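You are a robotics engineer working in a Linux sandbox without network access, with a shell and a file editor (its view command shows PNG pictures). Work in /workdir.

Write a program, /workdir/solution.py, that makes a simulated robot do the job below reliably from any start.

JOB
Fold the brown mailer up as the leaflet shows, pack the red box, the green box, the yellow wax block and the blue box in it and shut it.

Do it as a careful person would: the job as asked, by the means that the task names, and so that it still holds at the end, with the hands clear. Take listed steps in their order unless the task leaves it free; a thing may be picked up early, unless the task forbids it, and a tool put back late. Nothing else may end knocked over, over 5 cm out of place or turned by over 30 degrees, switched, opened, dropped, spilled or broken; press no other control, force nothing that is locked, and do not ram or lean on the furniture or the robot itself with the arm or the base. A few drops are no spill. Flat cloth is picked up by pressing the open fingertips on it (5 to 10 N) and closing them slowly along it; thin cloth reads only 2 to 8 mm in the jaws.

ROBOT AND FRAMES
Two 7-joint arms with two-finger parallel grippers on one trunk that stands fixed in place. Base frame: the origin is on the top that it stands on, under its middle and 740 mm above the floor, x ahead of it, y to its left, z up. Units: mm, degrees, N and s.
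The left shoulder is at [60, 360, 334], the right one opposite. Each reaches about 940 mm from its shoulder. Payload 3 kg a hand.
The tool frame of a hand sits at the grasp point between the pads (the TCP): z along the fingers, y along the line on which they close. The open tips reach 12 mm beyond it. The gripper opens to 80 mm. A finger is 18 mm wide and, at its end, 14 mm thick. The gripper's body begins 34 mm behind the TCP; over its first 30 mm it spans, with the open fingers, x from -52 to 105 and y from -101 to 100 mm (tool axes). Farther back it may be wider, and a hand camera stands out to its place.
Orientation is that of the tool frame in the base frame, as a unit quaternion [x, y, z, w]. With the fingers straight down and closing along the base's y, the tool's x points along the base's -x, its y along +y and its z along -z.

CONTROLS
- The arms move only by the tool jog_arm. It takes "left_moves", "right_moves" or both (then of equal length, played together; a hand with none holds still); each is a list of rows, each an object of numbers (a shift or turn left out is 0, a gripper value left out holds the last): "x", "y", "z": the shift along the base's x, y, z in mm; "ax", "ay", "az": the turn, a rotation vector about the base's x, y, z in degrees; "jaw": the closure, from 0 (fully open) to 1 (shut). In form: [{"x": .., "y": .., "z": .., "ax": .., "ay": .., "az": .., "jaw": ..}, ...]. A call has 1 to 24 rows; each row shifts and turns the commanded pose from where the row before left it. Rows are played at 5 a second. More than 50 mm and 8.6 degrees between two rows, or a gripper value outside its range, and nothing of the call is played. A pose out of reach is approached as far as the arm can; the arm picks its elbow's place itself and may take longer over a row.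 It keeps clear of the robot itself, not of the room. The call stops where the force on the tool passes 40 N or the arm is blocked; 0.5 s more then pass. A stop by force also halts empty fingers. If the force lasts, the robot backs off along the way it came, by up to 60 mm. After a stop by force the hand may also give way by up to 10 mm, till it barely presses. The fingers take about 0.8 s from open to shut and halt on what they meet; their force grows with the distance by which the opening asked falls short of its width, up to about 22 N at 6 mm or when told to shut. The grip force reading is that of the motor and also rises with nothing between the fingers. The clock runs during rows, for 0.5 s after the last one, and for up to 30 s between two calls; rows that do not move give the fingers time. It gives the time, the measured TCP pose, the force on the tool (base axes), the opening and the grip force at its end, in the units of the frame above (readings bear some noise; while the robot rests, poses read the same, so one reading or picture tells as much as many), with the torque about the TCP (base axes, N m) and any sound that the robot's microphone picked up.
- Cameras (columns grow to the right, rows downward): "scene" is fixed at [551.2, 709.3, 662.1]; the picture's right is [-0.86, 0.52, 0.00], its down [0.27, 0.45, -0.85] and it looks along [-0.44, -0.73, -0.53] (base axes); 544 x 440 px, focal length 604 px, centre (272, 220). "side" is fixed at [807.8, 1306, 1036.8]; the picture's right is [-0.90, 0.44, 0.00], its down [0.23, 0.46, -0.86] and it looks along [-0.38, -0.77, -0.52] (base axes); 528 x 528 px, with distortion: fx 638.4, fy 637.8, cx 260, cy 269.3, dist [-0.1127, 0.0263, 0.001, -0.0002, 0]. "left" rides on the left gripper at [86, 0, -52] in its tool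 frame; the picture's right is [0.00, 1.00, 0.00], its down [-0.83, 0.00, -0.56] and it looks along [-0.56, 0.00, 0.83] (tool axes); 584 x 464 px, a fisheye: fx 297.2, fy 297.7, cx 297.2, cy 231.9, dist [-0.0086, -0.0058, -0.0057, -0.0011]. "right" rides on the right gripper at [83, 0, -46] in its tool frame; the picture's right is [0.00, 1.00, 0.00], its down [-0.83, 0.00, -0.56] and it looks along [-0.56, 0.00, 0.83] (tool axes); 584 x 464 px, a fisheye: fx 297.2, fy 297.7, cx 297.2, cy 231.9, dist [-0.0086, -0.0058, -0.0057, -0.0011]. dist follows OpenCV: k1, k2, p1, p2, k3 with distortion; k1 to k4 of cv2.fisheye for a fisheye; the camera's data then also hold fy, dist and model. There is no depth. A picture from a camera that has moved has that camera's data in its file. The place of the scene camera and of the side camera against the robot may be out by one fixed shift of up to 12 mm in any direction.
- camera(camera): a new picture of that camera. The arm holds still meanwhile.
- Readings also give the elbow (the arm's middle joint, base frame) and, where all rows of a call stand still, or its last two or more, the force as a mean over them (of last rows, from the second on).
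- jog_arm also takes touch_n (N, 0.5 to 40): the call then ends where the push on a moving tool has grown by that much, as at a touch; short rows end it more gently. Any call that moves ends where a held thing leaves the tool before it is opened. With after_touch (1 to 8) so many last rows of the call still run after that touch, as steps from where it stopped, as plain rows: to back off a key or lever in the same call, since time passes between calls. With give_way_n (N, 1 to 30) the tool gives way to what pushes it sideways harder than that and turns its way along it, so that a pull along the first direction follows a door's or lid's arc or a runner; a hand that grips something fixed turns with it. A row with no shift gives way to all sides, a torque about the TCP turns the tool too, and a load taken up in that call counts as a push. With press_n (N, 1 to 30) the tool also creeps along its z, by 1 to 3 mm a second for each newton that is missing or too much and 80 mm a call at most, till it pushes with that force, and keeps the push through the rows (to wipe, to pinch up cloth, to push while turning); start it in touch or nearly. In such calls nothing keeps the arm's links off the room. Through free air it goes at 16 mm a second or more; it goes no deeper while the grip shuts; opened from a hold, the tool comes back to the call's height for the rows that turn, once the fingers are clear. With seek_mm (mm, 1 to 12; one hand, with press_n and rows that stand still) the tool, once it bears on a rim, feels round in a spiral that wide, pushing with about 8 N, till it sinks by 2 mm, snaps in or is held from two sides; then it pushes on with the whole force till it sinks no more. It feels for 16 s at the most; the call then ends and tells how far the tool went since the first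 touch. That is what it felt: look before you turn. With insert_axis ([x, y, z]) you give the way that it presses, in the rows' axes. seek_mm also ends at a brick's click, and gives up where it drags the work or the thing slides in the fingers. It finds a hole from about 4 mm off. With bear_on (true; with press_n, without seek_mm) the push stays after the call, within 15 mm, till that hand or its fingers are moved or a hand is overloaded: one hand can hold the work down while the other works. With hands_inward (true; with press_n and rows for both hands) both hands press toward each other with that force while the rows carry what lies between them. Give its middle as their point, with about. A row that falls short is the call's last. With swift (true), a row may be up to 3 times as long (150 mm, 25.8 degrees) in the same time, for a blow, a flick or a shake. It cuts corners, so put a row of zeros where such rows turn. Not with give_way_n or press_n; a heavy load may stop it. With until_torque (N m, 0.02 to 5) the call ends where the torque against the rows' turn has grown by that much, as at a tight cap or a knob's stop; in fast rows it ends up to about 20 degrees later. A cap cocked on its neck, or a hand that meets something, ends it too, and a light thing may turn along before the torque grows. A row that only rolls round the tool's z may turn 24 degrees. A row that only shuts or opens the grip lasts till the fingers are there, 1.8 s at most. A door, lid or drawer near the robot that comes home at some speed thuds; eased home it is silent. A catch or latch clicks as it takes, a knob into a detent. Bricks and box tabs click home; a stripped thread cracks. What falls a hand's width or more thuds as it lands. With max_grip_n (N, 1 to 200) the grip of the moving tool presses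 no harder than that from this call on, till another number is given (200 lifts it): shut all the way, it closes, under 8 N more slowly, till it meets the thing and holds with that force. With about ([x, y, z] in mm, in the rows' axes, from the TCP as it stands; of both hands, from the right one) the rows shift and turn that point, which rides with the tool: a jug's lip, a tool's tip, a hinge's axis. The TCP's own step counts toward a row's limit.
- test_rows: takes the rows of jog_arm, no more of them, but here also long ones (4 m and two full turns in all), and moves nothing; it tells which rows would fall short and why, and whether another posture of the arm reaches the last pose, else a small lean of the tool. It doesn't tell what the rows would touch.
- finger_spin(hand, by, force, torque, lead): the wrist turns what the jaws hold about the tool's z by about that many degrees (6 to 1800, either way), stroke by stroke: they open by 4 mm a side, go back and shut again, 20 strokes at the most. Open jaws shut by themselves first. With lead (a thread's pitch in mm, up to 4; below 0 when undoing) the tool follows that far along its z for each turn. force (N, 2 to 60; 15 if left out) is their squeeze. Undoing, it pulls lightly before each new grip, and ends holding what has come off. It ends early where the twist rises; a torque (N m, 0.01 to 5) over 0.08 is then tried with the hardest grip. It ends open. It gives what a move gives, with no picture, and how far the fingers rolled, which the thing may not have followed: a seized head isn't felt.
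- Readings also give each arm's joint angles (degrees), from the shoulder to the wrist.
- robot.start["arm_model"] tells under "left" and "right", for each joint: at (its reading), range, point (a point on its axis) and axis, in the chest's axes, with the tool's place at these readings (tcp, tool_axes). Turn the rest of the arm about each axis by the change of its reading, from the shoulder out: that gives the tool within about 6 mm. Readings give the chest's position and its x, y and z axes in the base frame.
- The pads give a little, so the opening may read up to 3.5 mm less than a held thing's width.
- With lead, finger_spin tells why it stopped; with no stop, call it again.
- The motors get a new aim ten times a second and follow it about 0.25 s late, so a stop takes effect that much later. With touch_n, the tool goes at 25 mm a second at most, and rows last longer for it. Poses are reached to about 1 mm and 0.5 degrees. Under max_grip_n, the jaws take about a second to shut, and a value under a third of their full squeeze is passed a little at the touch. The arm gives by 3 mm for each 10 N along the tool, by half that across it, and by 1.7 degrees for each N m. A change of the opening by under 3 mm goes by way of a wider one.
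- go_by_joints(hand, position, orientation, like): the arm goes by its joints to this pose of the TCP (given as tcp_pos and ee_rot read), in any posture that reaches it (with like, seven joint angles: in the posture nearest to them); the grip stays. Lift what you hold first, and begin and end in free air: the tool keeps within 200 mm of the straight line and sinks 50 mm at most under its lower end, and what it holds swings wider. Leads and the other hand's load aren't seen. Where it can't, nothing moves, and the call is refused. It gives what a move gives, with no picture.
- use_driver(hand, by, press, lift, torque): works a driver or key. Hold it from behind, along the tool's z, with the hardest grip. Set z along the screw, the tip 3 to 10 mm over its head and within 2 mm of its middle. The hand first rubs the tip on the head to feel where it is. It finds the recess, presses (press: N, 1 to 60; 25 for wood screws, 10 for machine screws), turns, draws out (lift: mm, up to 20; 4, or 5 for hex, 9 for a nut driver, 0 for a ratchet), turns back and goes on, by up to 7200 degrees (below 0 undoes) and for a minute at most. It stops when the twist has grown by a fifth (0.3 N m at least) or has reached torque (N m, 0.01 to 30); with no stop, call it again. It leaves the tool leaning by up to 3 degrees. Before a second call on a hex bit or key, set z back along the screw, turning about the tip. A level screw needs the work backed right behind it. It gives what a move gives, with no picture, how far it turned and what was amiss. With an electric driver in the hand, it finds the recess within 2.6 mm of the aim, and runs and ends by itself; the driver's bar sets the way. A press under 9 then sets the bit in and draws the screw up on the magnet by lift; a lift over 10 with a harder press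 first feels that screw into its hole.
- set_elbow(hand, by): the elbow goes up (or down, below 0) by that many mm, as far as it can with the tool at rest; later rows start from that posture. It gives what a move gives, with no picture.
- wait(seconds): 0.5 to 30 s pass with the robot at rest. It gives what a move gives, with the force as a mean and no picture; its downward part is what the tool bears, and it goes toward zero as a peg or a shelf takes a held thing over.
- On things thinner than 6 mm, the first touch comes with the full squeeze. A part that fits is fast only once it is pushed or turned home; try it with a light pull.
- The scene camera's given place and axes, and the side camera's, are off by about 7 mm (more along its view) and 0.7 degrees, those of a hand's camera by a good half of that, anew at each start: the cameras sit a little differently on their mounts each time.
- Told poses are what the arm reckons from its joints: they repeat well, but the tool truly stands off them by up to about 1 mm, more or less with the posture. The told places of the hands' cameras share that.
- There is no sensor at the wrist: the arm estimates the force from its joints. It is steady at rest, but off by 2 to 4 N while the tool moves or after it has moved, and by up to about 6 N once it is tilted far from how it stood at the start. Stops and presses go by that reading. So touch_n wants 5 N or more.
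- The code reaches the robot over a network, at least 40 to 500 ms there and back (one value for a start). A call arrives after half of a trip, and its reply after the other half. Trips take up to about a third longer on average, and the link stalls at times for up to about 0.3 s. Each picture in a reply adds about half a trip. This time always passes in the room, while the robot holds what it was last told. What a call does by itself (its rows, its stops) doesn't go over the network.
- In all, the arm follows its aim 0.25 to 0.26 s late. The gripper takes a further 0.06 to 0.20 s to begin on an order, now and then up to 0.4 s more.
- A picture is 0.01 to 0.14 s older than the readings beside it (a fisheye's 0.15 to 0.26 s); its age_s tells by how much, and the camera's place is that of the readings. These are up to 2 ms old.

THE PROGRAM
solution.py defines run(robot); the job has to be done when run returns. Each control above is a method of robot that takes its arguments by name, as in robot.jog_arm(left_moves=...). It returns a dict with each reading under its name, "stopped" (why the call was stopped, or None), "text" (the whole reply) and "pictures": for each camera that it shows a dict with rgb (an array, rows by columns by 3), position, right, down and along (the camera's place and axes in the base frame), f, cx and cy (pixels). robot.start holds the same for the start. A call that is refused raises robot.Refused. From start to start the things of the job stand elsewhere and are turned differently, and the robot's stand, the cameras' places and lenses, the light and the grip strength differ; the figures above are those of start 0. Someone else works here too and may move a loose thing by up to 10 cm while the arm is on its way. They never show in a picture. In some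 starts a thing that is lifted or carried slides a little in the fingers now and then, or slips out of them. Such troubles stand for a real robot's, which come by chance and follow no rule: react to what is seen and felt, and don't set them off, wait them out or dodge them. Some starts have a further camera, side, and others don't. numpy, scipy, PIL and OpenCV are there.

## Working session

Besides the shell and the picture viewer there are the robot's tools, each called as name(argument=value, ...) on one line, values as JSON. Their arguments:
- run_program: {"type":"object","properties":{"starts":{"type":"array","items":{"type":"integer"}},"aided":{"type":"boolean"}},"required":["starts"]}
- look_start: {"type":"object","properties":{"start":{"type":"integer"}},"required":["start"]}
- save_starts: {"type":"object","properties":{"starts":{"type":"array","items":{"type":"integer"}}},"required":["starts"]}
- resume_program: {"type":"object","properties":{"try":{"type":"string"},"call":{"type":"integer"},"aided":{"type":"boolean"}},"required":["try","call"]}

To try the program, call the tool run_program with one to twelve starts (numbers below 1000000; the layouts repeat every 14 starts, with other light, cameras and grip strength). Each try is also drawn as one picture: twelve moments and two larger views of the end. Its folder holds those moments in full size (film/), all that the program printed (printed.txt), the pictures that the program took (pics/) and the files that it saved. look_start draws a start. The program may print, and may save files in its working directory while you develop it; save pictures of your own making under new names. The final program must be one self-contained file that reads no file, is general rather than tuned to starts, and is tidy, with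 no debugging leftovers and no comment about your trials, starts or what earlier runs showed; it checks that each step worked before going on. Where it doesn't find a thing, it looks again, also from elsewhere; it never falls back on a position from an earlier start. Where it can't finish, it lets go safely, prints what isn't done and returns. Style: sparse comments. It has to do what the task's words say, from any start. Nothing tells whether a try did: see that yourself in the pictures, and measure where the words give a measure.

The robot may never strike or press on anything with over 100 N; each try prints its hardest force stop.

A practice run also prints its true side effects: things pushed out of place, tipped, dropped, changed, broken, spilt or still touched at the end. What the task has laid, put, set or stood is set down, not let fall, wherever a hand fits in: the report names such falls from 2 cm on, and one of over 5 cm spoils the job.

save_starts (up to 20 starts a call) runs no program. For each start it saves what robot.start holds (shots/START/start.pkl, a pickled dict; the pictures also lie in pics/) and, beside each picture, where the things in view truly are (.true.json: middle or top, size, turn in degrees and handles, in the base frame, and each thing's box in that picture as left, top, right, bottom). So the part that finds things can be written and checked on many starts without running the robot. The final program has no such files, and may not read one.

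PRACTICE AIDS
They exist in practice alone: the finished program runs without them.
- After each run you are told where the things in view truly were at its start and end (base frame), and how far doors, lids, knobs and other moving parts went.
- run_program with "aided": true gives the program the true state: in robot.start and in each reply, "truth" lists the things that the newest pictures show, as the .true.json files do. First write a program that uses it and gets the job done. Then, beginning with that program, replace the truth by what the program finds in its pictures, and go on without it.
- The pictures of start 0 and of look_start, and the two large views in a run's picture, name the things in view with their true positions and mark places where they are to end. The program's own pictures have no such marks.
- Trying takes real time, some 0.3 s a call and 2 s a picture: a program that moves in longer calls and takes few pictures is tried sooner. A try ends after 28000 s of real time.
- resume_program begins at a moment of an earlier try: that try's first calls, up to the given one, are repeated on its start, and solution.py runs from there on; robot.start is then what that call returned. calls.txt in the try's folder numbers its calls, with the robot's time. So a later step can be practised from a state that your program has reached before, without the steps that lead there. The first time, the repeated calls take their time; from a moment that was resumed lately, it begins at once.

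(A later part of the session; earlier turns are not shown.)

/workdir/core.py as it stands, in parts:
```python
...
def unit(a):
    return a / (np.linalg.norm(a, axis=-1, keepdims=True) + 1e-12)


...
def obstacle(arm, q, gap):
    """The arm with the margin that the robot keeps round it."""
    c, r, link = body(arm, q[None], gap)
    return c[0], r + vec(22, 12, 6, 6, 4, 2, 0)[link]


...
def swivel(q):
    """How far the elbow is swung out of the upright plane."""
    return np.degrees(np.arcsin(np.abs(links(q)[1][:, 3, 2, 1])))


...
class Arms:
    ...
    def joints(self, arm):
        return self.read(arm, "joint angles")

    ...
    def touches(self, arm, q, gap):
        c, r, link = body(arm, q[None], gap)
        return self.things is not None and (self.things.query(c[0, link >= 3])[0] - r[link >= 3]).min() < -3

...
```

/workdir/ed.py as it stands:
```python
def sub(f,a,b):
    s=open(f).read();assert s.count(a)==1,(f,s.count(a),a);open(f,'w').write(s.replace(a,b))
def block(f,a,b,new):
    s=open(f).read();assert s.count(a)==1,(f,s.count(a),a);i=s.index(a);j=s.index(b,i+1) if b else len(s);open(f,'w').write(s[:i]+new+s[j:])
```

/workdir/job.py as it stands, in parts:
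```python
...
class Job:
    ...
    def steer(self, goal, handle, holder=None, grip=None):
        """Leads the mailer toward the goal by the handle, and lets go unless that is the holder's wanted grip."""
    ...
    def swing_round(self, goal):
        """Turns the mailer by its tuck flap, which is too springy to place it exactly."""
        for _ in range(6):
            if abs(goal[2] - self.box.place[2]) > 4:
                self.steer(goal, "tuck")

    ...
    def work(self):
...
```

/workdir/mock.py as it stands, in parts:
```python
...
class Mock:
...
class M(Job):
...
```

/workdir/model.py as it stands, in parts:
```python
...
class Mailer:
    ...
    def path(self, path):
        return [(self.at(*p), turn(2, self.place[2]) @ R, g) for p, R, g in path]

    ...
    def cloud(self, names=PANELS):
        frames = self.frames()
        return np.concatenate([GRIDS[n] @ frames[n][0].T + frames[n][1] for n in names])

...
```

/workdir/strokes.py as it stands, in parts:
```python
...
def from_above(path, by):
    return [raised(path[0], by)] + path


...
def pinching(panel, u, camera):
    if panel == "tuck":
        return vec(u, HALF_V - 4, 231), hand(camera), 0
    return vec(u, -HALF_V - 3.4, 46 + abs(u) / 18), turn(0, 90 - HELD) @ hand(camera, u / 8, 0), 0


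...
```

```bash
cd /workdir; cat dev.py lg.py s_dev.py mock.py ma.sh n.sh
```

```text
import job
from job import *
import time,os,pickle,json,glob,sight
np.set_printoptions(precision=1,suppress=True,linewidth=200)
TN={'front wall':'front','back wall':'back','lid':'lid','tuck flap':'tuck'}
SN={'front ear':'front ear','back ear':'back ear','outer wall':'outer','wall top':'rim','inner wall':'inner','lid wing':'wing'}
def key(n,mirror):
    n=n[13:]
    if n in TN: return TN[n]
    s,r=n.split(' ',1);return SN[r],(1 if s=='right' else -1)*(-1 if mirror else 1)
def short(k): return k if isinstance(k,str) else (k[0][0]+'e' if 'ear' in k[0] else k[0])+'+-'[k[1]<0]
def angs(a): return ' '.join(f'{short(k)}={v:.0f}' for k,v in a.items() if abs(v)>1.5)
OUT=None
def note(*a):
    global OUT
    OUT=OUT or open('notes.txt','a');print(*a,file=OUT,flush=True)
class Spy:
    def __init__(s,r): s._r=r;s.start=r.start;s.Refused=r.Refused;s.things={};s.n=0;s.last=r.start;s.take(r.start);s.calls=[]
    def take(s,r):
        T=r.get('truth')
        if T is not None: s.things.update({t['name']:t for t in (T['things'] if isinstance(T,dict) else T)})
    def __getattr__(s,m):
        def f(**k):
            s.n+=1
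            try: r=getattr(s._r,m)(**k)
            except s.Refused as e: note('  !refused',s.n,m,str(e)[:200],*[np.round(k[x]) for x in ('position','like') if x in k]);raise
            s.take(r)
            s.calls.append((s.n,m,k,{a:b for a,b in r.items() if a not in('pictures','truth')}))
            ex=[l.split('; the commanded')[0].replace(' (the readings are from after the stop)','').replace('the force on the tool passed its limit','force')[:170] for l in r['text'].split('\n') if l and not l.startswith(('t:','left_','right_','left joints','right joints','chest','stops so','taken')) and 'as was asked' not in l]
            if ex: note('  !',s.n,m,ex)
            return r
        return f
def bl(arm,q,g=80):
    c,r,_=body(arm,np.array(q,float)[None],g);return c[0],r
def allballs(q,gap):
    b=[bl(a,q[a],gap[a]) for a in (0,1)]+[(TRUNK_BALLS[:,:3],TRUNK_BALLS[:,3])]
    return tuple(np.concatenate(x) for x in zip(*b))
ROWS={0:(179,-.01),1:(145,.03),2:(210,-.18),3:(196,-.06),4:(212,-.05),5:(154,.13),6:(165,.11),7:(197,.03),8:(187,-.06),9:(205,-.12),10:(188,-.06),11:(184,.14),12:(198,-.16),13:(188,0)}
PLACES={0:(142,-195,87),2:(174,-150,71),3:(184,-149,98),5:(155,-180,72),6:(192,-155,100),7:(155,-145,81),8:(127,-164,81),9:(174,-145,95),10:(200,-164,100),11:(178,-129,61),13:(128,-183,80),1:(134,-179,-99),4:(50,-169,-96),12:(42,-193,-88)}
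def setenv(L):
    Bench.leaflet={1:(449,-158,1),4:(418,-56,-11),12:(415,-135,14.4)}.get(L,(900,0,0));B=np.mean([true_things(L)[n]['centre'][0] for n in GOODS]);Bench.board=(ROWS[L][0]-76,ROWS[L][1],B+158+75*ROWS[L][1]);Bench.edge=700 if L in(1,4,12) else 303
def true_things(st):
    d={}
    for f in glob.glob(f'/workdir/shots/{st%14}/pics/*.true.json')+glob.glob(f'/workdir/shots/{st%14+14}/pics/*.true.json'):
        T=json.load(open(f));T=T['things'] if isinstance(T,dict) else T
        d.update({t['name']:t for t in T})
    return d
def true_block(t,flip): return Block(t['size'],vec(*t['centre'])*flip,(t['yaw']*flip[1])%180)
class D(Job):
    """use: what is taken from the truth ('box', 'goods')"""
    def __init__(s,robot,use=('box','goods'),check=False):
        r=Spy(robot);s.aided=bool(r.things) or 'left_tcp_pos' not in r.start or not r.start.get('pictures')
        if 'left_tcp_pos' not in r.start: r.start=r.wait(seconds=.5)
        super().__init__(r);s.use=use;s.log=[];s.pics=[];s.cam='side';s.shown={};s.check=check
        s.start=int(os.getcwd().split('start')[1].split('_')[0].split('/')[0])
        job.recognise=s.recognise;job.find_good=s.find_good
        w=s.arms.wait
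        def wait(t):
            w(t)
            if t>1.5: s.say('  held',s.true());s.show(0);s.show(1)
        s.arms.wait=wait
    def true(s):
        A=s.arms
        try: A.robot.camera(camera=s.cam)
        except A.robot.Refused: s.cam='scene';A.robot.camera(camera=s.cam)
        T=A.robot.things;mir=A.flip[1]<0
        if not T: return s.box
        t=T['brown mailer'];ref=s.box.place[2] if s.box else 0
        a={key(n,mir):t['now'] for n,t in T.items() if 'now' in t and 'mailer' in n}
        m=Mailer(t['centre'][0],t['centre'][1]*A.flip[1],wrap((180-t['yaw'] if mir else t['yaw'])-ref)+ref,a);m.tilt=t['tilt']
        return m
    def say(s,tag,m):
        ch={k:v for k,v in m.angles.items() if abs(v-s.shown.get(k,0))>1.5};s.shown.update(ch)
        note(f'#{s.arms.robot.n} t{s.arms.reading["t"]:.0f}',tag,m.place,f'tilt{m.tilt}' if getattr(m,'tilt',0) else '',' '.join(f'{short(k)}={v:.0f}' for k,v in ch.items()))
    def show(s,arm):
        A=s.arms;p=A.pose(arm)[0]
        if p[2]<260: note('      ','NF'[arm],s.box.local(p),'err',p-A.aim[arm][0],'F',A.force(arm),'q',A.joints(arm).round().astype(int),'gap',A.gap(arm))
    def views(s,*arms):
        V=super().views(*arms);A=s.arms
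        for k,(v,a) in enumerate(zip(V,arms or (0,1))):
            v.id=len(s.pics);s.pics.append(dict(arm=a,n=A.robot.n-len(V)+k+1,name=A.names[a],pic={k:x for k,x in v.picture.items() if k!='rgb'},png=cv2.imencode('.png',v.rgb)[1],q=[A.joints(a) for a in (0,1)],gap=[A.gap(a) for a in (0,1)],pose=[A.pose(a) for a in (0,1)]))
        return V
    def recognise(s,guess,views,doubts=(),reach=35,swing=12,**k):
        import inspect
        tag='/'.join(f.function for f in inspect.stack()[1:6] if f.function not in('look','achieve','work','run','confirm','<module>','go_on'))
        t=s.true();s.say(tag,t);t0=time.process_time()
        s.log.append(dict(kind='box',tag=tag,n=s.arms.robot.n,guess=guess,views=[v.id for v in views],doubts=doubts,reach=reach,swing=swing,true=t,k=k))
        if 'box' in s.use and swing<180 and not s.check: return t
        b=sight.recognise(guess,views,doubts,reach,swing,**k)
        if b is None: note('    saw NONE')
        elif s.arms.robot.things: note('    saw',np.r_[b.place[:2]-t.place[:2],wrap(b.place[2]-t.place[2])],angs({k:b.angles[k]-t.angles[k] for k in PANELS if abs(b.angles[k]-t.angles[k])>2.5}),np.round(support(b,views),2).tolist(),f'{time.process_time()-t0:.1f}s')
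        else: s.say('    saw',b)
        return t if 'box' in s.use and swing<180 else b
    def find_good(s,view,name,*a,**k):
        T=s.arms.robot.things;t=true_block(T[name],s.arms.flip) if name in T else None
        s.log.append(dict(kind='good',n=s.arms.robot.n,name=name,view=view.id,true=T.get(name),box=s.box,a=a,k=k))
        if t: note('    good',name,t.middle,s.box.local(t.middle),T[name]['yaw'],T[name]['tilt'])
        if 'goods' in s.use: return 1,t
        m,b=sight.find_good(view,name,*a,**k)
        note('    saw',round(m,2),b and ((b.middle-t.middle,round(wrap(b.yaw-t.yaw,180),1)) if t else b.middle))
        return m,b
    def achieve(s,name,*a):
        note('==',name,s.arms.robot.n);super().achieve(name,*a)
        if 'survey' in name: note('bench',Bench.leaflet,Bench.board,Bench.edge,s.box.place,*s.mounts)
        s.save()
    def withdraw(s):
        import sys;note('WITHDRAW',sys.exc_info()[1]);super().withdraw()
    states={}
    def save(s):
        A=s.arms
        s.states[A.robot.n]=pickle.dumps(dict(box=s.box,goods=s.goods,mounts=s.mounts,grips=s.grips,aim=A.aim,pressing=A.pressing,flip=A.flip,names=A.names,bench=(Bench.leaflet,Bench.board,Bench.edge),things=A.robot.things))
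        pickle.dump(dict(log=s.log,pics=s.pics,calls=A.robot.calls,mounts=s.mounts,flip=A.flip,states=s.states,bench=(Bench.leaflet,Bench.board,Bench.edge)),open('log.pkl','wb'))
    def restore(s,run,n):
        d=pickle.loads(pickle.load(open(f'/workdir/runs/{run}/log.pkl','rb'))['states'][n]);A=s.arms
        s.box,s.goods,s.mounts,s.grips,A.aim,A.pressing,A.flip,A.names,(Bench.leaflet,Bench.board,Bench.edge),A.robot.things=d.values();A.robot.n+=n;Bench.board=(*Bench.board,320)[:3]
    def go_on(s,first,last=99):
        steps=s.steps()
        if Bench.edge>400 and steps[0][1]==s.front_wall or Bench.edge<400 and steps[0][1]!=s.front_wall: steps[:2]=steps[1::-1]
        try:
            for st in steps[first:last]: s.achieve(*st)
        except Failed as e: print('FAILED',e)
        finally: s.save()
from dev import *
from vis import draw
class Log:
    def __init__(s,run):
        s.run=run;s.d=pickle.load(open(f'/workdir/runs/{run}/log.pkl','rb'));s.log=s.d['log'];s.mounts=s.d['mounts'];s.flip=s.d['flip'];s.cache={}
        s.boxes=[e for e in s.log if e['kind']=='box'];s.goods=[e for e in s.log if e['kind']=='good'];s.env()
    def env(s): Bench.leaflet,Bench.board,Bench.edge=s.d['bench'];Bench.board=(*Bench.board,320)[:3]
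    def view(s,i):
        if i not in s.cache:
            if len(s.cache)>12: s.cache.clear()
            p=s.d['pics'][i];s.cache[i]=View({**p['pic'],'rgb':cv2.imdecode(p['png'],1)},s.mounts[p['arm']],allballs(p['q'],p['gap']))
        return s.cache[i]
    def views(s,e): return [s.view(i) for i in e['views']]
    def at(s,n): return [e for e in s.boxes if e['n']==n][0]
def out(name,ims,cols=2):
    h,w=max(a.shape[0] for a in ims),max(a.shape[1] for a in ims);S=np.zeros((h*((len(ims)+cols-1)//cols),w*cols,3),np.uint8)
    for i,a in enumerate(ims): S[i//cols*h:i//cols*h+a.shape[0],i%cols*w:i%cols*w+a.shape[1]]=a
    cv2.imwrite(f'/workdir/v/{name}.png',S[...,::-1])
import sys;sys.path.insert(0,'/workdir')
from dev import *
def run(robot):
    j=D(robot)
    try: j.work()
    finally: j.save()
"""kinematics-only stand-in for the robot (canonical frame): python3 mock.py LAYOUT [-v]"""
from dev import *
import sys,core,strokes
bl=obstacle
VERB='-v' in sys.argv
class Mock:
    class Refused(Exception): pass
    def __init__(s,q=None):
        s.q=[np.array(a,float) for a in (q or ([9,13,4,110,-1,57,14],[5,3,1,122,0,55,6]))];s.g=[80,80];s.t=0;s.n=0;s.held=2.;s.start=s.r()
    def r(s,stop=None):
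        d={'stopped':stop,'text':'click','t':round(s.t,1)}
        for a,n in enumerate(('right','left')):
            p,R=tool_pose(a,s.q[a]);d.update({n+'_tcp_pos':p,n+'_ee_rot':Rot.from_matrix(R).as_quat(),n+'_joint angles':s.q[a],n+'_finger_gap':max(s.g[a],s.held),n+'_ft_force':np.zeros(3)})
        return d
    def wait(s,seconds): s.t+=seconds;s.n+=1;return s.r()
    def go_by_joints(s,hand,position,orientation,like): s.q[hand=='left']=np.array(like);s.t+=3;s.n+=1;return s.r()
    def jog_arm(s,left_moves=None,right_moves=None,touch_n=None,**k):
        if left_moves and right_moves:
            for l,r in zip(left_moves,right_moves): s.jog_arm(left_moves=[l]);s.jog_arm(right_moves=[r]);s.n-=2;s.t-=1.8
            s.n+=1;return s.r()
        s.n+=1;s.t+=.8;a=int(left_moves is not None);rows=left_moves or right_moves;p,R=tool_pose(a,s.q[a]);low=99;sl=99
        assert len(rows)<=24
        if touch_n: rows=rows[:len(rows)//2]
        for r in rows:
            assert np.linalg.norm([r['x'],r['y'],r['z']])<=50 and np.linalg.norm([r['ax'],r['ay'],r['az']])<=8.6
            p=p+vec(r['x'],r['y'],r['z']);R=Rot.from_rotvec([r['ax'],r['ay'],r['az']],degrees=True).as_matrix()@R
            q,ok=solve(a,p,R,s.q[a][None],20);s.q[a]=q[0];s.g[a]=80*(1-r['jaw']);s.t+=.2
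            if not ok[0]: print('  MOCK unreachable',s.n,'NF'[a],p,q[0].round());break
            c=clearance(a,q,s.g[a],bl(1-a,s.q[1-a],s.g[1-a]))[0]
            if c<low: low=c;w=why(a,q[0],s.g[a],bl(1-a,s.q[1-a],s.g[1-a]))
            sl=min(sl,np.minimum(q-LOW,HIGH-q).min())
        if (low<3 or sl<1.) and not (p[1]>130 and w['leaf']<=low+1) and s.n>2: print('  MOCK tight',s.n,'NF'[a],round(low),round(sl),p,s.q[a].round(),{k:int(v) for k,v in w.items() if v<12})
        return s.r('as was asked' if touch_n else None)
class M(Job):
    def views(s,*arms): s.arms.wait(.5);return [None]
    def note_goods(s,views,names=GOODS):
        for n in names: s.goods[n]=Block(GOODS[n],s.box.at(0,0,13),0) if n in s.packed else true_block(true_things(s.L)[n],FLIP if s.L in(1,4,12) else np.ones(3))
    packed=set()
    def check_held(s,name): s.packed.add(name)
    def drag(s,goal):
        super().drag(goal);s.box=s.box.put(s.box.place+(goal-s.box.place)*(.9,.9,0))
    def survey(s):
        s.arms.together([[(vec(*p[:2], 410), R, g), (vec(420, y, 410), R, g)] for (p, R, g), y in zip(s.arms.aim, (-220, 220))], speed=200);s.overview(340)
        s.box=Mailer(*PLACES[s.L]);setenv(s.L);s.note_goods([]);s.stand_by(NEAR)
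    k=0
    def achieve(s,name,action,doubts):
        s.k+=1
        if f'-{s.k}' in sys.argv: sys.exit()
        t=time.time();print('==',name,s.arms.reading['t'],s.arms.robot.n);action()
        if time.time()-t>8: print('   took',round(time.time()-t))
_ap=Arms.approach
def _lap(s,arm,*paths,sweeping=False):
    k=_ap(s,arm,*paths,sweeping=sweeping);w=_p(arm,paths[k],s.balls(1-arm),None if sweeping else s.things,s.joints(arm))
    if w[0][0]<7: print('  plan','NF'[arm],k,paths[k][-1][0],round(w[0][0]))
    return k
Arms.approach=_lap
job.recognise=lambda guess,*a,**k:guess
def why(arm,q,gap,others=None):
    c,r,link=body(arm,q[None],gap);x,y,z=c[0].T;inner=link<=1
    return dict(trunk=gap_between(c[:,link>=2],r[link>=2],TRUNK_BALLS[:,:3],TRUNK_BALLS[:,3])[0].round(),self=gap_between(c[:,link>=4],r[link>=4],c[:,inner],r[inner])[0].round(),
      other=gap_between(c,r+8*(link<6),*others)[0].round() if others else 99,leaf=(Bench.room(c[0])-r+5).min().round(),slack=np.minimum(q-LOW,HIGH-q).min().round())
_p=core.postures
def _lp(arm,path,others=None,things=None,hint=None):
    w=_p(arm,path,others,things,hint)
    if hint is None: return w
    if not w: print('  MOCK plan','NF'[arm],path[-1][0],"none") if VERB else 0;return w
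    r,t=w[0];ws=[why(arm,q,path[-1][2],others) for q in t];m={k:(int(min(x[k] for x in ws)),int(np.argmin([x[k] for x in ws]))) for k in ws[0]}
    if VERB: print('  MOCK plan','NF'[arm],path[-1][0].round(),'room',round(r),t[0].round().astype(int),t[-1].round().astype(int),len(t),{k:v for k,v in m.items() if v[0]<(6 if k=='slack' else 20)})
    return w
core.postures=_lp
_r=core.route
def _lr(*a):
    t=time.time();w=_r(*a)
    if w is None or time.time()-t>3 or len(w)>3 or VERB and len(w)>1: print('  MOCK route',w and len(w),a[6:],round(time.time()-t,1),clearance(a[0],np.array([a[1],a[2]]),*a[3:6]))
    return w
core.route=_lr
_b=Station.best
def cardwhy(b):
    P=b.cloud();S=P[P[:,2]>6];o={'bench':Bench.room(P).min(),'com':Bench.edge-25-P[:,0].mean()}
    if len(S): o['feet']=gap_between(S,np.full(len(S),5),FEET[:,:3],FEET[:,3])
    return {k:int(v) for k,v in o.items() if v<12}
def diag(s,place):
    print('  diag',place,[cardwhy(b.put(place)) for b in s.boxes]);box=s.boxes[0].put(place);things=cKDTree(box.cloud()) if len(s.boxes)==1 else None
    for scene in s.scenes:
        others=None
        for arm,path in scene:
            w=_p(arm,box.path(path),others,things)
            if not w: print('    ','NF'[arm],'none');continue
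            r,t=w[0];ws=[why(arm,q,path[-1][2],others) for q in t];m={k:(int(min(x[k] for x in ws)),int(np.argmin([x[k] for x in ws]))) for k in ws[0]}
            print('    ','NF'[arm],'room',round(r),t[0].round().astype(int),t[-1].round().astype(int),len(t),{k:v for k,v in m.items() if v[0]<(6 if k=='slack' else 15)})
            others=bl(arm,t[-1],3)
def _lb(s,*a):
    if '-d' in sys.argv and s.room(a[0])<14: diag(s,a[0])
    t=time.time();r=_b(s,*a)
    if '-d' in sys.argv and r[1]<10: diag(s,r[0])
    print('  station',r[0],round(r[1],1),f'{time.time()-t:.0f}s');return r
Station.best=_lb
_w=Mailer.way
def _lw(s,goal,h):
    w=_w(s,goal,h);r=[round(s.put(p).room()) for p in w]
    if min(r)<6: print('  way',[(p.round().tolist(),x) for p,x in zip(w,r) if x<6])
    return w
Mailer.way=_lw
if __name__=='__main__':
    j=M(Mock());j.L=int(sys.argv[1]);j.work();print(j.arms.reading['t'],j.arms.robot.n)
def from_state(run,n,box=None):
    L=pickle.load(open(f'/workdir/runs/{run}/log.pkl','rb'));d=pickle.loads(L['states'][max(k for k in L['states'] if k<=n)])
    r=[c[3] for c in L['calls'] if c[0]<=n and 'left_joint angles' in c[3]][-1]
    m=Mock([r[a+'_joint angles'] for a in d['names']]);m.g=[r[a+'_finger_gap'] for a in d['names']];m.start=m.r()
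    j=M(m);j.L=int(run.split('start')[1])%14;j.box,j.goods=d['box'],d['goods'];Bench.leaflet,Bench.board,Bench.edge=d['bench'];Bench.board=(*Bench.board,320)[:3]
    if n in L['states']: j.grips=d['grips']
    else: j.box=[e['true'] for e in L['log'] if e['kind']=='box' and e['n']<=n][-1]
    return j
export OMP_NUM_THREADS=1; mkdir -p mk
echo ${@:-0 1 2 3 4 5 6 7 8 9 10 11 12 13} | tr ' ' '\n' | xargs -P2 -I{} sh -c 'python3 mock.py {} > mk/{}.txt 2>&1'
for L in ${@:-0 1 2 3 4 5 6 7 8 9 10 11 12 13}; do echo "--L$L"; python3 - <<EE
import re
o='';k=0
for l in open('mk/$L.txt'):
    if l.startswith('=='): k+=1
    elif l.startswith('  station'): o+=f' {k}:'+','.join(re.findall(r'-?\d+',l.split(']')[0]))+'/'+l.split(']')[1].split()[0]
    elif 'took' not in l: o+=f'\n  {k} '+' '.join(l.split())[:150]+'\n'
print(o.replace('\n\n','\n').rstrip())
EE
done
grep -v "^    good" /workdir/runs/$1/notes.txt | tr -s ' ' | sed 's/np.float64//g; s/out of reach, approached as far as the arm can//' | cut -c1-170
```

```bash
cd /workdir; cat strokes.py; cat vis.py | head -40
```

```text
from sight import *


# ---------------------------------------------------------------- strokes

# Paths of the hands in the mailer's frame, as lists of (position, rotation, opening).
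FRONT, BACK = vec(0, -HALF_V, CARD / 2), vec(0, HALF_V, CARD / 2)
UPRIGHT, HELD, TUCKED, SQUEEZED, PALM = 89, 86, 106, 68, 33
PINCHED = {"front": {"front": HELD}, "tuck": {"back": 94, "lid": -4, "tuck": 0}}
SLOTS = {"red box": (-43, -43), "green box": (-1, -27), "yellow wax block": (14, 10), "blue box": (47, 47)}

FRONT_LIFT = [(0, 0, -0.4, 0), (0, 0, 0.8, 6), (10, 0, 0, 7), (20, 0, 0, 7.5), (30, 0, 0, 7.5),
              (40, 0, 0, 7), (50, 0, 0, 6.5)]
FRONT_PUSH = [(28, 28, 10, 6), (45, 28, 14, 5), (60, 26, 14, 4), (75, 24, 13, 2), (90, 24, 11, 0), (105, 27, 10, 0),
              (120, 30, 9, 0), (135, 30, 9, 0), (149, 30, 9, 0)]
FRONT_SCOOP = [(-8, 45, 12, -14), (-8, 45, 12, 2), (10, 40, 12, 4)]
FRONT_CATCH = [(12, 25, 4, -12), (12, 25, 4, 4)]
LID_LIFT = [(0, 0, (-1.4, -0.4), (-3.5, 0)), (0, 0, (-0.7, 0.3), (1, 4.5)), (3, 0, (0, 0.3), (1.5, 5)),
            (4.5, 0, (10, 0.3), (1.5, 5)), (4.5, 0, (10, 0.3), 5), (4.5, 0, (10, 0.3), (5, 1.5)), (5, 0, 11, (5, 1.5)),
            (7, 0, 11, 5), (14, 0, 11, 4.5), (22, 1, 11, 4), (30, 4, 11, 3.5), (40, 9, 11, 2.5), (50, 14, 12, 1.5),
            (58, 19, 12, 1), (64.5, 24, 13, 0)]
LID_CATCH = [(32, 7, 16, 4), (45, 20, 16, 5), (60, 38, 22, 4), (75, 54, 30, 2)]
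LID_SCOOP = [(-6, 270, 45), (-6, 218, 45), (15, 214, 48), (30, 212, 50), (45, 212, 50), (60, 212, 52), (75, 213, 56)]
LID_PUSH = [(90, 213, 60), (101, 213, 64)]
BACK_PUSH = [(90, 212, 64), (78, 212, 64), (73, 139, 64), (65, 91, 64), (57, 62, 63), (57, 55, 62), (75, 55, 60),
             (95, 55, 60), (115, 55, 60), (135.5, 55, 60)]
LID_LEAVE = [(91, 62, 60), (78, 122, 64), (72, 215, 64), (66, 285, 50)]
STEEP_PUSH = [(84, 222, 44), (82, 139, 44), (77, 91, 44), (71, 62, 43), (71, 55, 42), (95, 55, 41), (115, 55, 40),
              (135.5, 55, 38)]
STEEP_LEAVE = [(100, 60, 41), (86, 122, 44), (76, 215, 44), (70, 285, 40)]
SIDE_LIFT = [(2, 0, 8, 0), (2, 0, 8, 5), (7, 0, 8, 5)] + [(a, a / 10, 8, 5) for a in range(14, 99, 12)]
EAR_FRONT = [(a, 43, 30, 0, 0, 60) for a in (-20, 10, 40, 70, 95, 120, 140)]
EAR_BACK = [(-14, 54, 31, 24, 22, 0), (0, 49, 30, 24, 21, 0), (25, 48, 31, 20, 17, 24), (50, 48, 33, 15, 15, 54),
            (75, 46, 34, 12, 14, 70), (100, 45, 34, 10, 13, 70), (125, 43, 35, 9, 10, 70), (150, 42, 35, 8, 6, 70)]
ROLL_UP = [(28, 5, 1, 56, 0, 8, 48), (44, 6, 2, 48, 0, 8, 48), (58, 14, 8, 48, 0, 8, 48), (76, 18, 10, 45, 0, 8, 48),
           (90, 26, 10, 44, 0, 10, 48), (90, 42, 14, 44, 0, 12, 48)]
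ROLL_IN = [(90, 60, 14, 44, 0, 12, 48), (90, 76, 13, 44, 0, 12, 46), (90, 88, 22, 34, 0, 12, 46),
           (90, 94, 32, 34, 0, 12, 42), (90, 97, 48, 37, -6, 12, 34), (90, 97, 62, 39, -12, 12, 30)]


def heading(a):
    return vec(cos(a), sin(a), 0)


def raised(pose, by):
    return pose[0] + by * UP, pose[1], pose[2]


def moved(path, by):
    return [(p + by, R, g) for p, R, g in path]


def from_above(path, by):
    return [raised(path[0], by)] + path


def sided(path, side):
    """A path on the +u side, mirrored for the other one."""
    m = vec(side, 1, 1)
    return [(p * m, R * np.outer(m, vec(1, side, 1)), g) for p, R, g in path]


def pressing(u, v, R):
    """The open fingertips come down on the flat card."""
    below = -R[2, 2] * TIP + abs(R[2, 0]) * 9 + abs(R[2, 1]) * 48
    return from_above([(vec(u, v, CARD - 1.5 + below), R, 80)], 90)


def pinching(panel, u, camera):
    if panel == "tuck":
        return vec(u, HALF_V - 4, 231), hand(camera), 0
    return vec(u, -HALF_V - 3.4, 46 + abs(u) / 18), turn(0, 90 - HELD) @ hand(camera, u / 8, 0), 0


def leading(grip, places):
    return [Mailer(*place).path([pinching(*grip)])[0] for place in places]


def flap_path(crease, out, length, table, gap):
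    """Carries a flap on the fingers' flanks; rows are angle, lean, and overlap and squeeze of both fingers or each."""
    o, path = heading(out), []

    def ray(a):
        return cos(a) * o + sin(a) * UP

    for angle, lean, overlap, squeeze in table:
        R = hand(out + 180, lean, out)
        corners = (crease + length * ray(angle) + CARD / 2 * ray(angle - 90) - np.outer(squeeze, ray(angle))
                   - np.outer(overlap, ray(max(angle, 90 - lean))) + np.outer((-1, 1), (gap / 2 + 4) * R[:, 1]))
        R = Rot.from_rotvec(np.cross(R[:, 1], unit(corners[1] - corners[0]))).as_matrix() @ R
        path.append((corners.mean(0) - R @ vec(9, 0, TIP), R, gap))
    return path


def edge_lift(path, out):
    return [moved(path, 8 * heading(out) + z * UP)[0] for z in (60, 3)] + path


def rolled(path, angle=180):
    return [(p, R @ turn(2, angle), g) for p, R, g in path]


def pokes(table):
    """The fingertips behind the back wall and lid; rows are angle, radius and lean."""
    return [(vec(-25, HALF_V + radius * cos(angle), radius * sin(angle)) - hand(-90, lean, 90) @ vec(9, 0, TIP),
             hand(-90, lean, 90), 40) for angle, radius, lean in table]


def lid_catch(chord):
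    """Takes up a lid that already slopes."""
    lean = max(0, chord / 2 - 12)
    rows = [(chord - 1, lean, 16, -8), (chord - 1, lean, 16, 3)] + [row for row in LID_CATCH if row[0] > chord + 5]
    return from_above(flap_path(BACK - (25, 0, 0), 90, 243.5, rows, 40), 35)


def back_paths(box, overhangs):
    """Raising the lid, sliding down it to push the back wall over, and leaving.

    Before the leaflet, the hand turns its camera away from the lid so that it can stand steeper.
    """
    if overhangs:
        return from_above(pokes(LID_SCOOP + LID_PUSH), 80), pokes(BACK_PUSH), pokes(LID_LEAVE)
    p, R, _ = pokes(STEEP_PUSH)[0]
    turning = [(p, R @ turn(2, a), 0) for a in (0, -90, -180)]
    return lid_catch(box.chord()) + pokes(LID_PUSH), turning + rolled(pokes(STEEP_PUSH)), rolled(pokes(STEEP_LEAVE))


def ear_path(end, side, wall):
    """The inner finger sweeps an ear round; rows are angle, radius, height, two leans and opening."""
    e, path = (1 if end == "back" else -1), []
    for angle, radius, height, lean, forward, gap in EAR_BACK if end == "back" else EAR_FRONT:
        H, n = turn(0, forward) @ hand(-90, lean, 0), heading(-e * (angle + 90))
        tip = vec(99.5, e * HALF_V, height) + radius * heading(-e * angle)
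        tip -= n * (CARD / 2 + 9 * abs(n @ H[:, 0]) + 6 * abs(n @ H[:, 1]))
        tip[1] += e * 42 * cos(wall) / sin(wall) * np.interp(angle, (0, 50), (1, 0))
        path.append((tip - (6 + gap / 2) * H[:, 1] - TIP * H[:, 2], H, gap))
    lead = [vec(22, -25, 45), vec(22, 0, 0)] if end == "back" else [vec(0, 0, 50)]
    return sided([moved(path, by)[0] for by in lead] + path + path[-2:-5:-1] + [raised(path[-4], 70)], side)


def side_lift(side):
    path = flap_path(vec(side * HALF_U, -34, 9), 90 - 90 * side, 134, SIDE_LIFT, 0)
    return edge_lift(rolled(path), 90 - 90 * side)


def roll_path(side, table):
    """The inner finger rolls the side flap over; rows are its three bends, where it bears, leans and opening."""
    path = []
    for outer, rim, inner, reach, lean, forward, gap in table:
        R, t = Mailer(0, 0, 0, {("outer", 1): outer, ("rim", 1): rim, ("inner", 1): inner}).frames()["inner", 1]
        H, bend = turn(0, forward) @ hand(-90, lean, 0), outer + rim + inner + lean
        if bend < 90:
            corner = t + R @ vec(234.5, 0, -CARD / 2) + (61.5 - reach) * H[:, 2]
        else:
            corner = t + R @ vec(173 + reach, 0, -CARD / 2)
        path.append((corner - (13 * (bend < 180) + gap / 2) * H[:, 1] - TIP * H[:, 2], H, gap))
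    return sided(path, side)


def hook_path(box):
    """One finger draws the lid forward by its wing till the back wall stands upright."""
    H, path, now = hand(0, 15, -90), [], box.angles["back"]
    for back, behind, above in ((now, 22, 70), (now, 22, 0), (max(now, 80), 0, 0), (UPRIGHT, 0, 0)):
        edge = box.put((0, 0, 0)).bent({"back": back, "lid": box.angles["lid"] + 2}).point(("wing", 1), 126, 231)
        path.append((edge + vec(9, behind + 3, above) - H @ vec(0, -40, TIP - 24), H, 80))
    return path + [moved(path, vec(u, 20, z))[-1] for u, z in ((0, 0), (0, 70), (45, 70), (45, 130))]


def backstop():
    return [(vec(u, -22, z), hand(180, 20, -90), 70) for u, z in ((-128, 105), (-128, 52), (-115, 52))]


def picking(block, camera, lean):
    """The open hand comes down over a good, leaning along it."""
    R = hand(block.yaw + camera, lean, block.yaw)
    return [(block.middle + block.size[2] / 2 * UP - above * R[:, 2], R, block.size[1] + 18) for above in (90, 30)]


def packing(u):
    return [(vec(u, 3, z), hand(-90), 0) for z in (105, 42)]


def lid_frame(box, slope):
    """The lid's hinge and axes (across, out of its back, along it) when it points `slope` degrees up from the back."""
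    back = box.angles["back"]
    return vec(0, HALF_V + 63 * cos(back), CARD / 2 + 63 * sin(back)), turn(0, slope - 90)


def tuck_point(box, slope, bend, along, out=0.0):
    hinge, L = lid_frame(box, slope)
    return hinge + L @ (123.5 * UP + turn(0, bend) @ vec(0, out, along))


def tuck_twist(box, camera):
    """Pinches the tuck flap and starts its crease, bearing down on the lid so that the mailer stays put."""
    now = box.slope(), box.angles["tuck"]
    return [(tuck_point(box, slope, bend, along) - down * UP, turn(0, slope + bend - 90) @ hand(camera), gap)
            for slope, bend, along, down, gap in ((*now, 100, 0, 60), (*now, 44, 0, 60), (*now, 44, 0, 0), (*now, 44, 0, 0),
                                                  (78, 4, 44, 3, 0), (78, 22, 44, 4, 0), (78, 40, 44, 4, 0),
                                                  (78, 58, 44, 4, 0), (78, 43, 44, 2, 0), (81, 29, 44, 0, 0),
                                                  (81, 29, 44, 0, 60), (81, 29, 95, 0, 60))]


def tuck_push(box, camera):
    """The underside of the hand pushes the tuck flap's edge toward the lid's hinge."""
    slope, bend, path = box.slope(), box.angles["tuck"], []
    for b, above in [(bend, 30), (bend, 4)] + [(b, 0) for b in np.linspace(bend, TUCKED, 6)[1:]]:
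        H = hand(camera, max(slope + 0.3 * b - 93, slope + b - 176), -90)
        edge = tuck_point(box, slope, b, 57, CARD / 2)
        path.append((edge + above * UP - H @ vec(0, -58 * cos(camera), -PALM), H, 0))
    return path


def wing_twist(box, side):
    """Pinches a wing and twists it in, then half way back."""
    (hinge, L), now, path = lid_frame(box, box.slope()), box.angles["wing", side], []
    twist = [(bend, 0, 0) for bend in (now, *np.linspace(now, 100, 6), 84, 68, 52)]
    for bend, above, gap in [(now, 60, 50), (now, 0, 50)] + twist + [(52, 0, 40), (52, 60, 40)]:
        H = L @ hand(-bend, 8 + bend / 30, -bend)
        path.append((hinge + L @ (vec(92, 0, 80) + 39 * heading(-bend)) - H @ vec(-9, 0, TIP + above), H, gap))
    return sided(path, side)


def wing_squeeze(box, side):
    """One fingertip sweeps a wing far in while the other one backs the lid."""
    hinge, L = lid_frame(box, box.slope())
    H, path = L @ turn(0, -9) @ hand(180, 45, 0), []
    for u, along, ahead, gap in ((145, 140, 22, 29), (136, 88, 22, 29), (88, 90, 22, 29), (80, 93, 22, 26), (SQUEEZED, 95, 22, 26)):
        path.append((hinge + L @ vec(u, -ahead, along) - H @ vec(9, -gap / 2, TIP), H, gap))
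    return sided(path, side)


def lid_push(box, camera):
    """The fingers push the lid over while the hand bears on its top, so that the mailer stays put."""
    path = []
    for slope in np.linspace(box.slope(), 143, 10):
        hinge, L = lid_frame(box, slope)
        tip = vec(0, CARD / 2 + max(0, 12 * sin(slope) + 36 * cos(slope)), 125 - min(48.5 / sin(slope), 60))
        path.append((hinge + L @ tip + vec(0, 14, TIP), hand(camera), 0))
    return [moved(path, vec(0, 3, z))[0] for z in (75, 6)] + path


def rear_stop():
    """The shut fingers stand behind the back wall."""
    return [(vec(u, v, z), hand(157, 48, 157), 0) for u, v, z in ((-100, 110, 120), (-70, 96, 58), (-70, 86.5, 58))]


def closing_path(box, camera):
    """One fingertip holds the lid down while the other one leads the tuck flap in behind the front wall.

    A lid that hangs low would give way under the flap's face, so then the pad takes the flap's edge.
    """
    low, now, path = np.clip(box.slope() + 1, 142, 147), box.angles["tuck"], []
    if box.slope() < 134:
        rows = [(box.slope(), now, 50, -7), (low, now, 50, -3), (low, 70, 50, 0), (low, 80, 50, 0), (low + 1, 92, 50, 0)]
    else:
        rows = [(box.slope(), now, 65, 9), (low, now, 65, 7), (low, now, 57, 7), (low, 80, 57, 7), (low + 1, 92, 57, 4)]
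    for slope, bend, along, overlap in rows + [(low + 2, 101, 50, 0), (150, 108, 46, 0), (157, 108, 44, 0)]:
        (hinge, L), front = lid_frame(box, slope), tuck_point(box, slope, bend, along, CARD / 2)
        depth = (hinge - front) @ L[:, 1] + CARD / 2
        tilt = turn(0, slope - 180 + np.degrees(np.arcsin(depth / np.hypot(80, overlap)) + np.arctan2(overlap, 80)))
        path.append((front + tilt @ vec(-25, 40, TIP - overlap), tilt @ hand(camera), 80))
    for hinge, L in (lid_frame(box, 166), lid_frame(box, 176)):
        path.append((hinge + L @ vec(0, CARD / 2, 58) + vec(-25, -40, TIP), hand(camera), 80))
    return from_above(path, 65)


class Station:
    """A step's needs: the states that the mailer goes through, and scenes of (arm, path) played one after the other."""

    def __init__(self, box, scenes, states=({},), borne=(), overhanging=()):
        self.boxes, self.scenes = [box.bent(state) for state in states], scenes
        self.borne, self.overhanging = borne, overhanging

    def room(self, place, enough=-20):
        """The least room that the card and the arms have with the mailer at this place."""
        box = self.boxes[0].put(place)
        least = min([state.put(place).room() + 6 for state in self.boxes]
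                    + [Bench.edge + 8 - box.at(*point)[0] for point in self.borne]
                    + [box.at(*point)[0] - Bench.edge for point in self.overhanging])
        things = cKDTree(box.cloud()) if least > enough and len(self.boxes) == 1 else None
        for scene in self.scenes:
            others = None
            for arm, path in scene:
                ways = postures(arm, box.path(path), others, things) if least > enough else []
                if not ways:
                    return -99
                least, others = min(least, ways[0][0]), obstacle(arm, ways[0][1][-1], 3)
        return least

    def best(self, wish, swing):
        """A roomy place near the wish, and its room."""
        def cost(shift):
            return np.linalg.norm(shift * (1, 1, 2.5)) / 20

        def better(best, shift):
            enough = best[0] + cost(shift)
            room = min(12, self.room(wish + shift, enough)) if enough < 12 else -99
            return (room - cost(shift), shift) if room > enough else best

        best = reduce(better, sorted(np.mgrid[-60:46:15, -45:76:15, -swing:swing + 1:6].reshape(3, -1).T, key=cost), (-20, 0 * UP))
        for step in (8, 8, 4, 4):
            best = reduce(better, best[1] + step * vec((1, 0, 0), (-1, 0, 0), (0, 1, 0), (0, -1, 0)), best)
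        if best[0] + cost(best[1]) < -2:
            raise Failed("there is no room to work on the mailer")
        return wish + best[1], best[0] + cost(best[1])
from dev import *
from sight import *
import pickle,cam
def allballs(q,gap):
    b=[bl(a,q[a],gap[a]) for a in (0,1)]+[(TRUNK_BALLS[:,:3],TRUNK_BALLS[:,3])]
    return tuple(np.concatenate(x) for x in zip(*b))
def draw(view,box,s=2,mask=True):
    im=cv2.resize(view.rgb,None,fx=s,fy=s,interpolation=cv2.INTER_CUBIC)
    if mask:
        m=cv2.resize((view.depth<2000).astype(np.uint8),im.shape[1::-1],interpolation=cv2.INTER_NEAREST)>0;im[m]=im[m]*(1,.8,1)
    if box:
        P,T,seen=edges(box,view.eye);seen&=view.shows(P);mt,w=view.match(P[seen],T[seen],1)
        for p,m in zip(view.project(P[seen]),mt): cv2.circle(im,tuple(np.round(((p+.5)*s-.5)*16).astype(int)),12,(0,255,0) if m>.1 else (255,0,0),-1,cv2.LINE_AA,4)
    return im
import json,glob
def true_things(st):
    d={}
    for f in glob.glob(f'/workdir/shots/{st%14}/pics/*.true.json')+glob.glob(f'/workdir/shots/{st%14+14}/pics/*.true.json'):
        T=json.load(open(f));T=T['things'] if isinstance(T,dict) else T
        d.update({t['name']:t for t in T})
    return d
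```

```bash
cd /workdir; python3 - <<'E'
from ed import *
sub('job.py','''        for _ in range(6):
            if abs(goal[2] - self.box.place[2]) > 4:
                self.steer(goal, "tuck")''','''        for slack in (4, 4, 4, 6, 8, 12):
            if abs(goal[2] - self.box.place[2]) > slack:
                self.steer(goal, "tuck")''')
sub('mock.py','''    def survey(s):''','''    def steer(s,goal,handle,*a):
        was=s.box.place;super().steer(goal,handle,*a)
        if handle=='tuck': d=s.box.place-was;s.box=s.box.put(s.box.place-(*(unit(d[:2])*min(20,np.linalg.norm(d[:2]))),np.clip(d[2],-6,6)));print('  steered',s.box.place)
    def survey(s):''')
E
export OMP_NUM_THREADS=1; (python3 mock.py 4 -v -4 > a.txt 2>&1 &  python3 mock.py 6 -v -5 > b.txt 2>&1; wait); tail -25 a.txt | cut -c1-220; echo; tail -22 b.txt | cut -c1-220
```

```text
  MOCK route 2 () 0.1 [54.8 23. ]
== raising the front wall 251.9 101
  station [ 199. -131.   96.] 7.7 17s
  MOCK plan N [ 370. -520.  300.] room 30 [ -31  -26    0  148    9   71 -150] [ -31  -26    0  148    9   71 -150] 2 {}
  MOCK plan F [ 149. -182.  281.] room -38 [   1    8   62  121   -8   55 -208] [-20 -43  89 119  47  70 -29] 32 {'trunk': (-38, 29), 'other': (-14, 30), 'slack': (1, 0)}
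  MOCK plan F [ 149.1 -182.5  281. ] none
  MOCK plan F [ 132. -104.  281.] room -11 [  61   15    6  106   -2   59 -209] [ 64 -10  17 138   4  52   0] 33 {'other': (-11, 16), 'slack': (0, 0)}
  MOCK plan F [ 132.5 -104.2  281. ] none
  MOCK plan F [136. -62. 281.] room -30 [   1    8   62  121   -8   55 -208] [ 12 -39  64 142  39  64 -98] 25 {'trunk': (-30, 20), 'other': (-7, 16), 'slack': (1, 0)}
  MOCK plan F [136. -62. 281.] room -2 [ 78   4 -17 121   1  55 -35] [ 82 -17  -2 145  -1  52 113] 25 {'trunk': (13, 20), 'other': (-2, 16)}
  MOCK plan F [203. -19. 281.] room -11 [  61   15    6  106   -2   59 -209] [ 65 -21   4 149   2  52 -79] 25 {'other': (-11, 16), 'slack': (0, 0)}
  MOCK plan F [203. -19. 281.] room -5 [ 66  15   0 106   0  59 -30] [ 71 -21  -2 149  -1  52 103] 25 {'other': (-5, 16)}
  MOCK route 2 () 0.3 [13.7 35. ]
  MOCK tight 109 F -1 34 [ 126.4 -110.9  231. ] [ 87.  -4.  -5. 140.  -0.  44.  65.] {'other': -1}
  steered [ 193.4 -108.5   26.7]
  MOCK plan F [ 149. -182.  281.] room -14 [ 85 -30   0 156   0  54 -69] [ 83   3  -2 122   0  54   3] 20 {'trunk': (19, 5), 'other': (-14, 18)}
  MOCK plan F [ 149.1 -182.5  281. ] none
  MOCK plan F [ 132. -104.  281.] room 30 [ 72 -35   0 159   0  55 -81] [ 70 -10  11 138   2  52   1] 21 {}
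  steered [ 194.2 -111.6   96. ]
  station [ 199. -131.   96.] 7.7 4s
  MOCK plan F [ 245. -132.  104.] room 30 [ 69  15   0 139  23  25 -92] [ 71  18  -2 134  23  27 -91] 9 {}
  MOCK plan F [180. -51.  15.] room 23 [ 74   7   0 151 -31  23 -71] [ 78  24  -7 145 -47  12 -56] 5 {}
  MOCK plan N [ 319. -173.  124.] room 8 [ 26   7  11 162  -6  12  38] [  1  -3  31 156  15  50  13] 31 {'other': (8, 10), 'leaf': (9, 13)}
  MOCK route 2 () 0.2 [97.1 17.9]
   took 26

== raising the front wall 27.5 11
  station [ 241. -165.  100.] 12.0 0s
  MOCK plan F [ 256. -168.  104.] room 30 [ 76  19   0 133  22  25 -84] [ 71  23  -2 126  21  30 -89] 10 {}
  MOCK plan F [212. -87.  15.] room 30 [ 72  12   0 142 -28  26 -73] [ 76  27  -6 138 -37  16 -63] 5 {}
  MOCK plan N [ 359. -199.  124.] room 13 [ 22  27   0 129   9  69   6] [ 26   1   0 151   8  52   9] 22 {'other': (13, 13)}
== raising the back wall 83.1 32
  station [ 225. -130.  222.] 12.0 0s
  MOCK plan N [ 370. -520.  300.] room 30 [ -31  -26    0  148    9   71 -150] [ -31  -26    0  148    9   71 -150] 2 {}
  MOCK plan F [210. -54. 138.] room 30 [ 64  30   1 110   3  46 -17] [101   2 -31 152  12  20 102] 25 {}
  MOCK plan F [209. -90.  15.] room 30 [ 70  12  -1 148 -25  10  45] [ 80  29 -13 143 -34  -3  56] 5 {}
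  MOCK plan N [ 374. -258.  261.] room 17 [-12  29   1 126  27  67  16] [ -9 -11   7 145  35  87  30] 43 {}
== folding a pair of ears in 164.7 61
  station [ 280. -183.   82.] 12.0 4s
  MOCK plan N [ 370. -520.  300.] room 30 [ -31  -26    0  148    9   71 -150] [ -31  -26    0  148    9   71 -150] 2 {}
  MOCK plan F [ 341. -232.  138.] room 30 [ 85   7 -13 152  17  16  98] [ 52  36  14  96 -10  55 -28] 27 {}
  MOCK plan F [370. 300. 290.] room 30 [   4  -36    0  158   15   65 -123] [   4  -36    0  158   15   65 -123] 2 {}
  MOCK plan N [ 337. -262.  140.] room 23 [ -42  -27   72  169   67   38 -114] [ -33  -34   62  170   62   45 -109] 13 {'slack': (4, 11)}
  MOCK plan F [329. -28. 112.] room -5 [  49   19    0  135    0   26 -139] [  55   11    0  143    0   26 -133] 15 {'other': (-5, 9)}
  plan F 0 [328.6 -28.4 112. ] -1
  MOCK tight 81 F -5 33 [321.6 -77.3  42. ] [  59.   26.    0.  134.   -1.   20. -128.] {'other': -5}
  MOCK tight 83 F -3 31 [328.5 -28.4 112. ] [  55.   11.    0.  143.   -0.   26. -133.] {'other': -3}
  MOCK plan F [282. -19. 107.] room 12 [  -3   17   59  154   54   22 -180] [  28   10   28  147   31   28 -158] 19 {'leaf': (12, 3)}
```

```bash
cd /workdir; cat > t.py <<'E'
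from mock import *
import mock
_q=core.postures
def lp(arm,path,others=None,things=None,hint=None):
    w=_q(arm,path,others,things,hint)
    if hint is not None and j.k==4 and arm==0 and len(path)>2:
        for r,t in w[:6]: print('   ',round(r),t[0].round(),t[-1].round(),j.arms.touches(arm,t[0],path[0][2]),swivel(t[:1]))
        w2=_q(arm,j.box.path(from_above([pinching("front",-70,180)],70)),None,cKDTree(j.box.cloud()))
        for r,t in w2[:3]: print('  st',round(r),t[0].round(),t[-1].round())
    return w
core.postures=lp
sys.argv.append('-5')
j=M(Mock());j.L=6;j.work()
E
OMP_NUM_THREADS=1 python3 t.py | tail -16
```

```text
  station [ 241. -165.  100.] 12.0 0s
== raising the back wall 83.1 32
  station [ 225. -130.  222.] 12.0 0s
== folding a pair of ears in 164.7 61
  station [ 280. -183.   82.] 12.0 4s
    23 [ -42.  -27.   72.  169.   67.   38. -114.] [ -33.  -34.   62.  170.   62.   45. -109.] False [25.3]
    19 [ -31.  -19.   60.  171.   58.   30. -108.] [ -33.  -34.   62.  170.   62.   46. -109.] False [15.9]
    15 [ -19.  -15.   46.  172.   51.   26. -103.] [ -21.  -26.   48.  172.   52.   37. -103.] False [10.4]
    6 [ -6. -13.  31. 172.  44.  23. -99.] [ -4. -21.  28. 173.  39.  31. -95.] False [6.4]
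    0 [  8. -12.  15. 173.  37.  21. -94.] [ 10. -20.  10. 174.  29.  28. -87.] False [3.1]
  st 19 [ -33.  -24.   61.  170.   60.   36. -109.] [-32.  10.  53. 171.  35.   3. -96.]
  st 15 [ -21.  -19.   48.  171.   52.   30. -104.] [ -25.    9.   48.  170.   44.    4. -102.]
  st 9 [ -8. -16.  34. 172.  44.  27. -99.] [  -9.    8.   35.  168.   54.    6. -110.]
  plan F 0 [328.6 -28.4 112. ] -1
  MOCK tight 81 F -5 33 [321.6 -77.3  42. ] [  59.   26.    0.  134.   -1.   20. -128.] {'other': -5}
  MOCK tight 83 F -3 31 [328.5 -28.4 112. ] [  55.   11.    0.  143.   -0.   26. -133.] {'other': -3}
```

```bash
cd /workdir; cat > t.py <<'E'
from mock import *
import mock
_q=core.postures
def lp(arm,path,others=None,things=None,hint=None):
    w=_q(arm,path,others,things,hint)
    if hint is not None and j.k==4 and arm==1 and len(path)>2 and j.grips:
        print(j.arms.joints(0),j.box.place,j.arms.gap(0))
        for r,t in w[:3]: print('   ',round(r),t[0].round(),t[-1].round(),j.arms.touches(arm,t[0],path[0][2]),swivel(t[:1]))
        for q in ([-32,10,53,171,35,3,-96],[-25,9,48,170,44,4,-102]):
          w2=_q(arm,path,obstacle(0,vec(*q),3),things)
          for r,t in w2[:2]: print('  st',round(r),t[0].round(),t[-1].round())
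    return w
core.postures=lp
sys.argv.append('-5')
j=M(Mock());j.L=6;j.work()
E
OMP_NUM_THREADS=1 python3 t.py | tail -20
```

```text
  station [ 280. -183.   82.] 12.0 4s
[ -93.6  -13.4  125.   164.9   77.7   20.7 -125.6] [ 280. -183.   82.] 2.0
    -5 [  49.   19.    0.  135.   -0.   26. -139.] [  55.   11.    0.  143.   -0.   26. -133.] False [0.]
    -5 [  37.   19.   11.  135.   -8.   27. -133.] [  40.   12.   14.  143.   -6.   26. -128.] False [3.7]
    -5 [  62.   19.  -12.  135.    9.   27. -145.] [  71.   12.  -14.  143.    6.   26. -137.] False [4.]
  st 19 [  49.   19.    0.  135.   -0.   26. -139.] [  55.   11.    0.  143.   -0.   26. -133.]
  st 19 [  37.   19.   11.  135.   -8.   27. -133.] [  40.   12.   14.  143.   -6.   26. -128.]
  st 10 [  49.   19.    0.  135.   -0.   26. -139.] [  55.   11.    0.  143.   -0.   26. -133.]
  st 10 [  37.   19.   11.  135.   -8.   27. -133.] [  40.   12.   14.  143.   -6.   26. -128.]
  plan F 0 [328.6 -28.4 112. ] -1
  MOCK tight 81 F -5 33 [321.6 -77.3  42. ] [  59.   26.    0.  134.   -1.   20. -128.] {'other': -5}
  MOCK tight 83 F -3 31 [328.5 -28.4 112. ] [  55.   11.    0.  143.   -0.   26. -133.] {'other': -3}
[ -93.6  -13.4  125.   164.9   77.7   20.7 -125.6] [ 280. -183.   82.] 2.0
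    12 [  -3.   17.   59.  154.   54.   22. -180.] [  28.   10.   28.  147.   31.   28. -158.] False [14.1]
    12 [ -14.   23.   68.  156.   40.   17. -171.] [  20.   11.   36.  148.   28.   27. -156.] False [21.4]
    12 [ -20.   28.   70.  157.   25.   14. -160.] [  11.   12.   44.  148.   23.   26. -153.] False [26.4]
  st 12 [  -3.   17.   59.  154.   54.   22. -180.] [  28.   10.   28.  147.   31.   28. -158.]
  st 12 [ -14.   23.   68.  156.   40.   17. -171.] [  20.   11.   36.  148.   28.   27. -156.]
  st 12 [  -3.   17.   59.  154.   54.   22. -180.] [  28.   10.   28.  147.   31.   28. -158.]
  st 12 [ -14.   23.   68.  156.   40.   17. -171.] [  20.   11.   36.  148.   28.   27. -156.]
```

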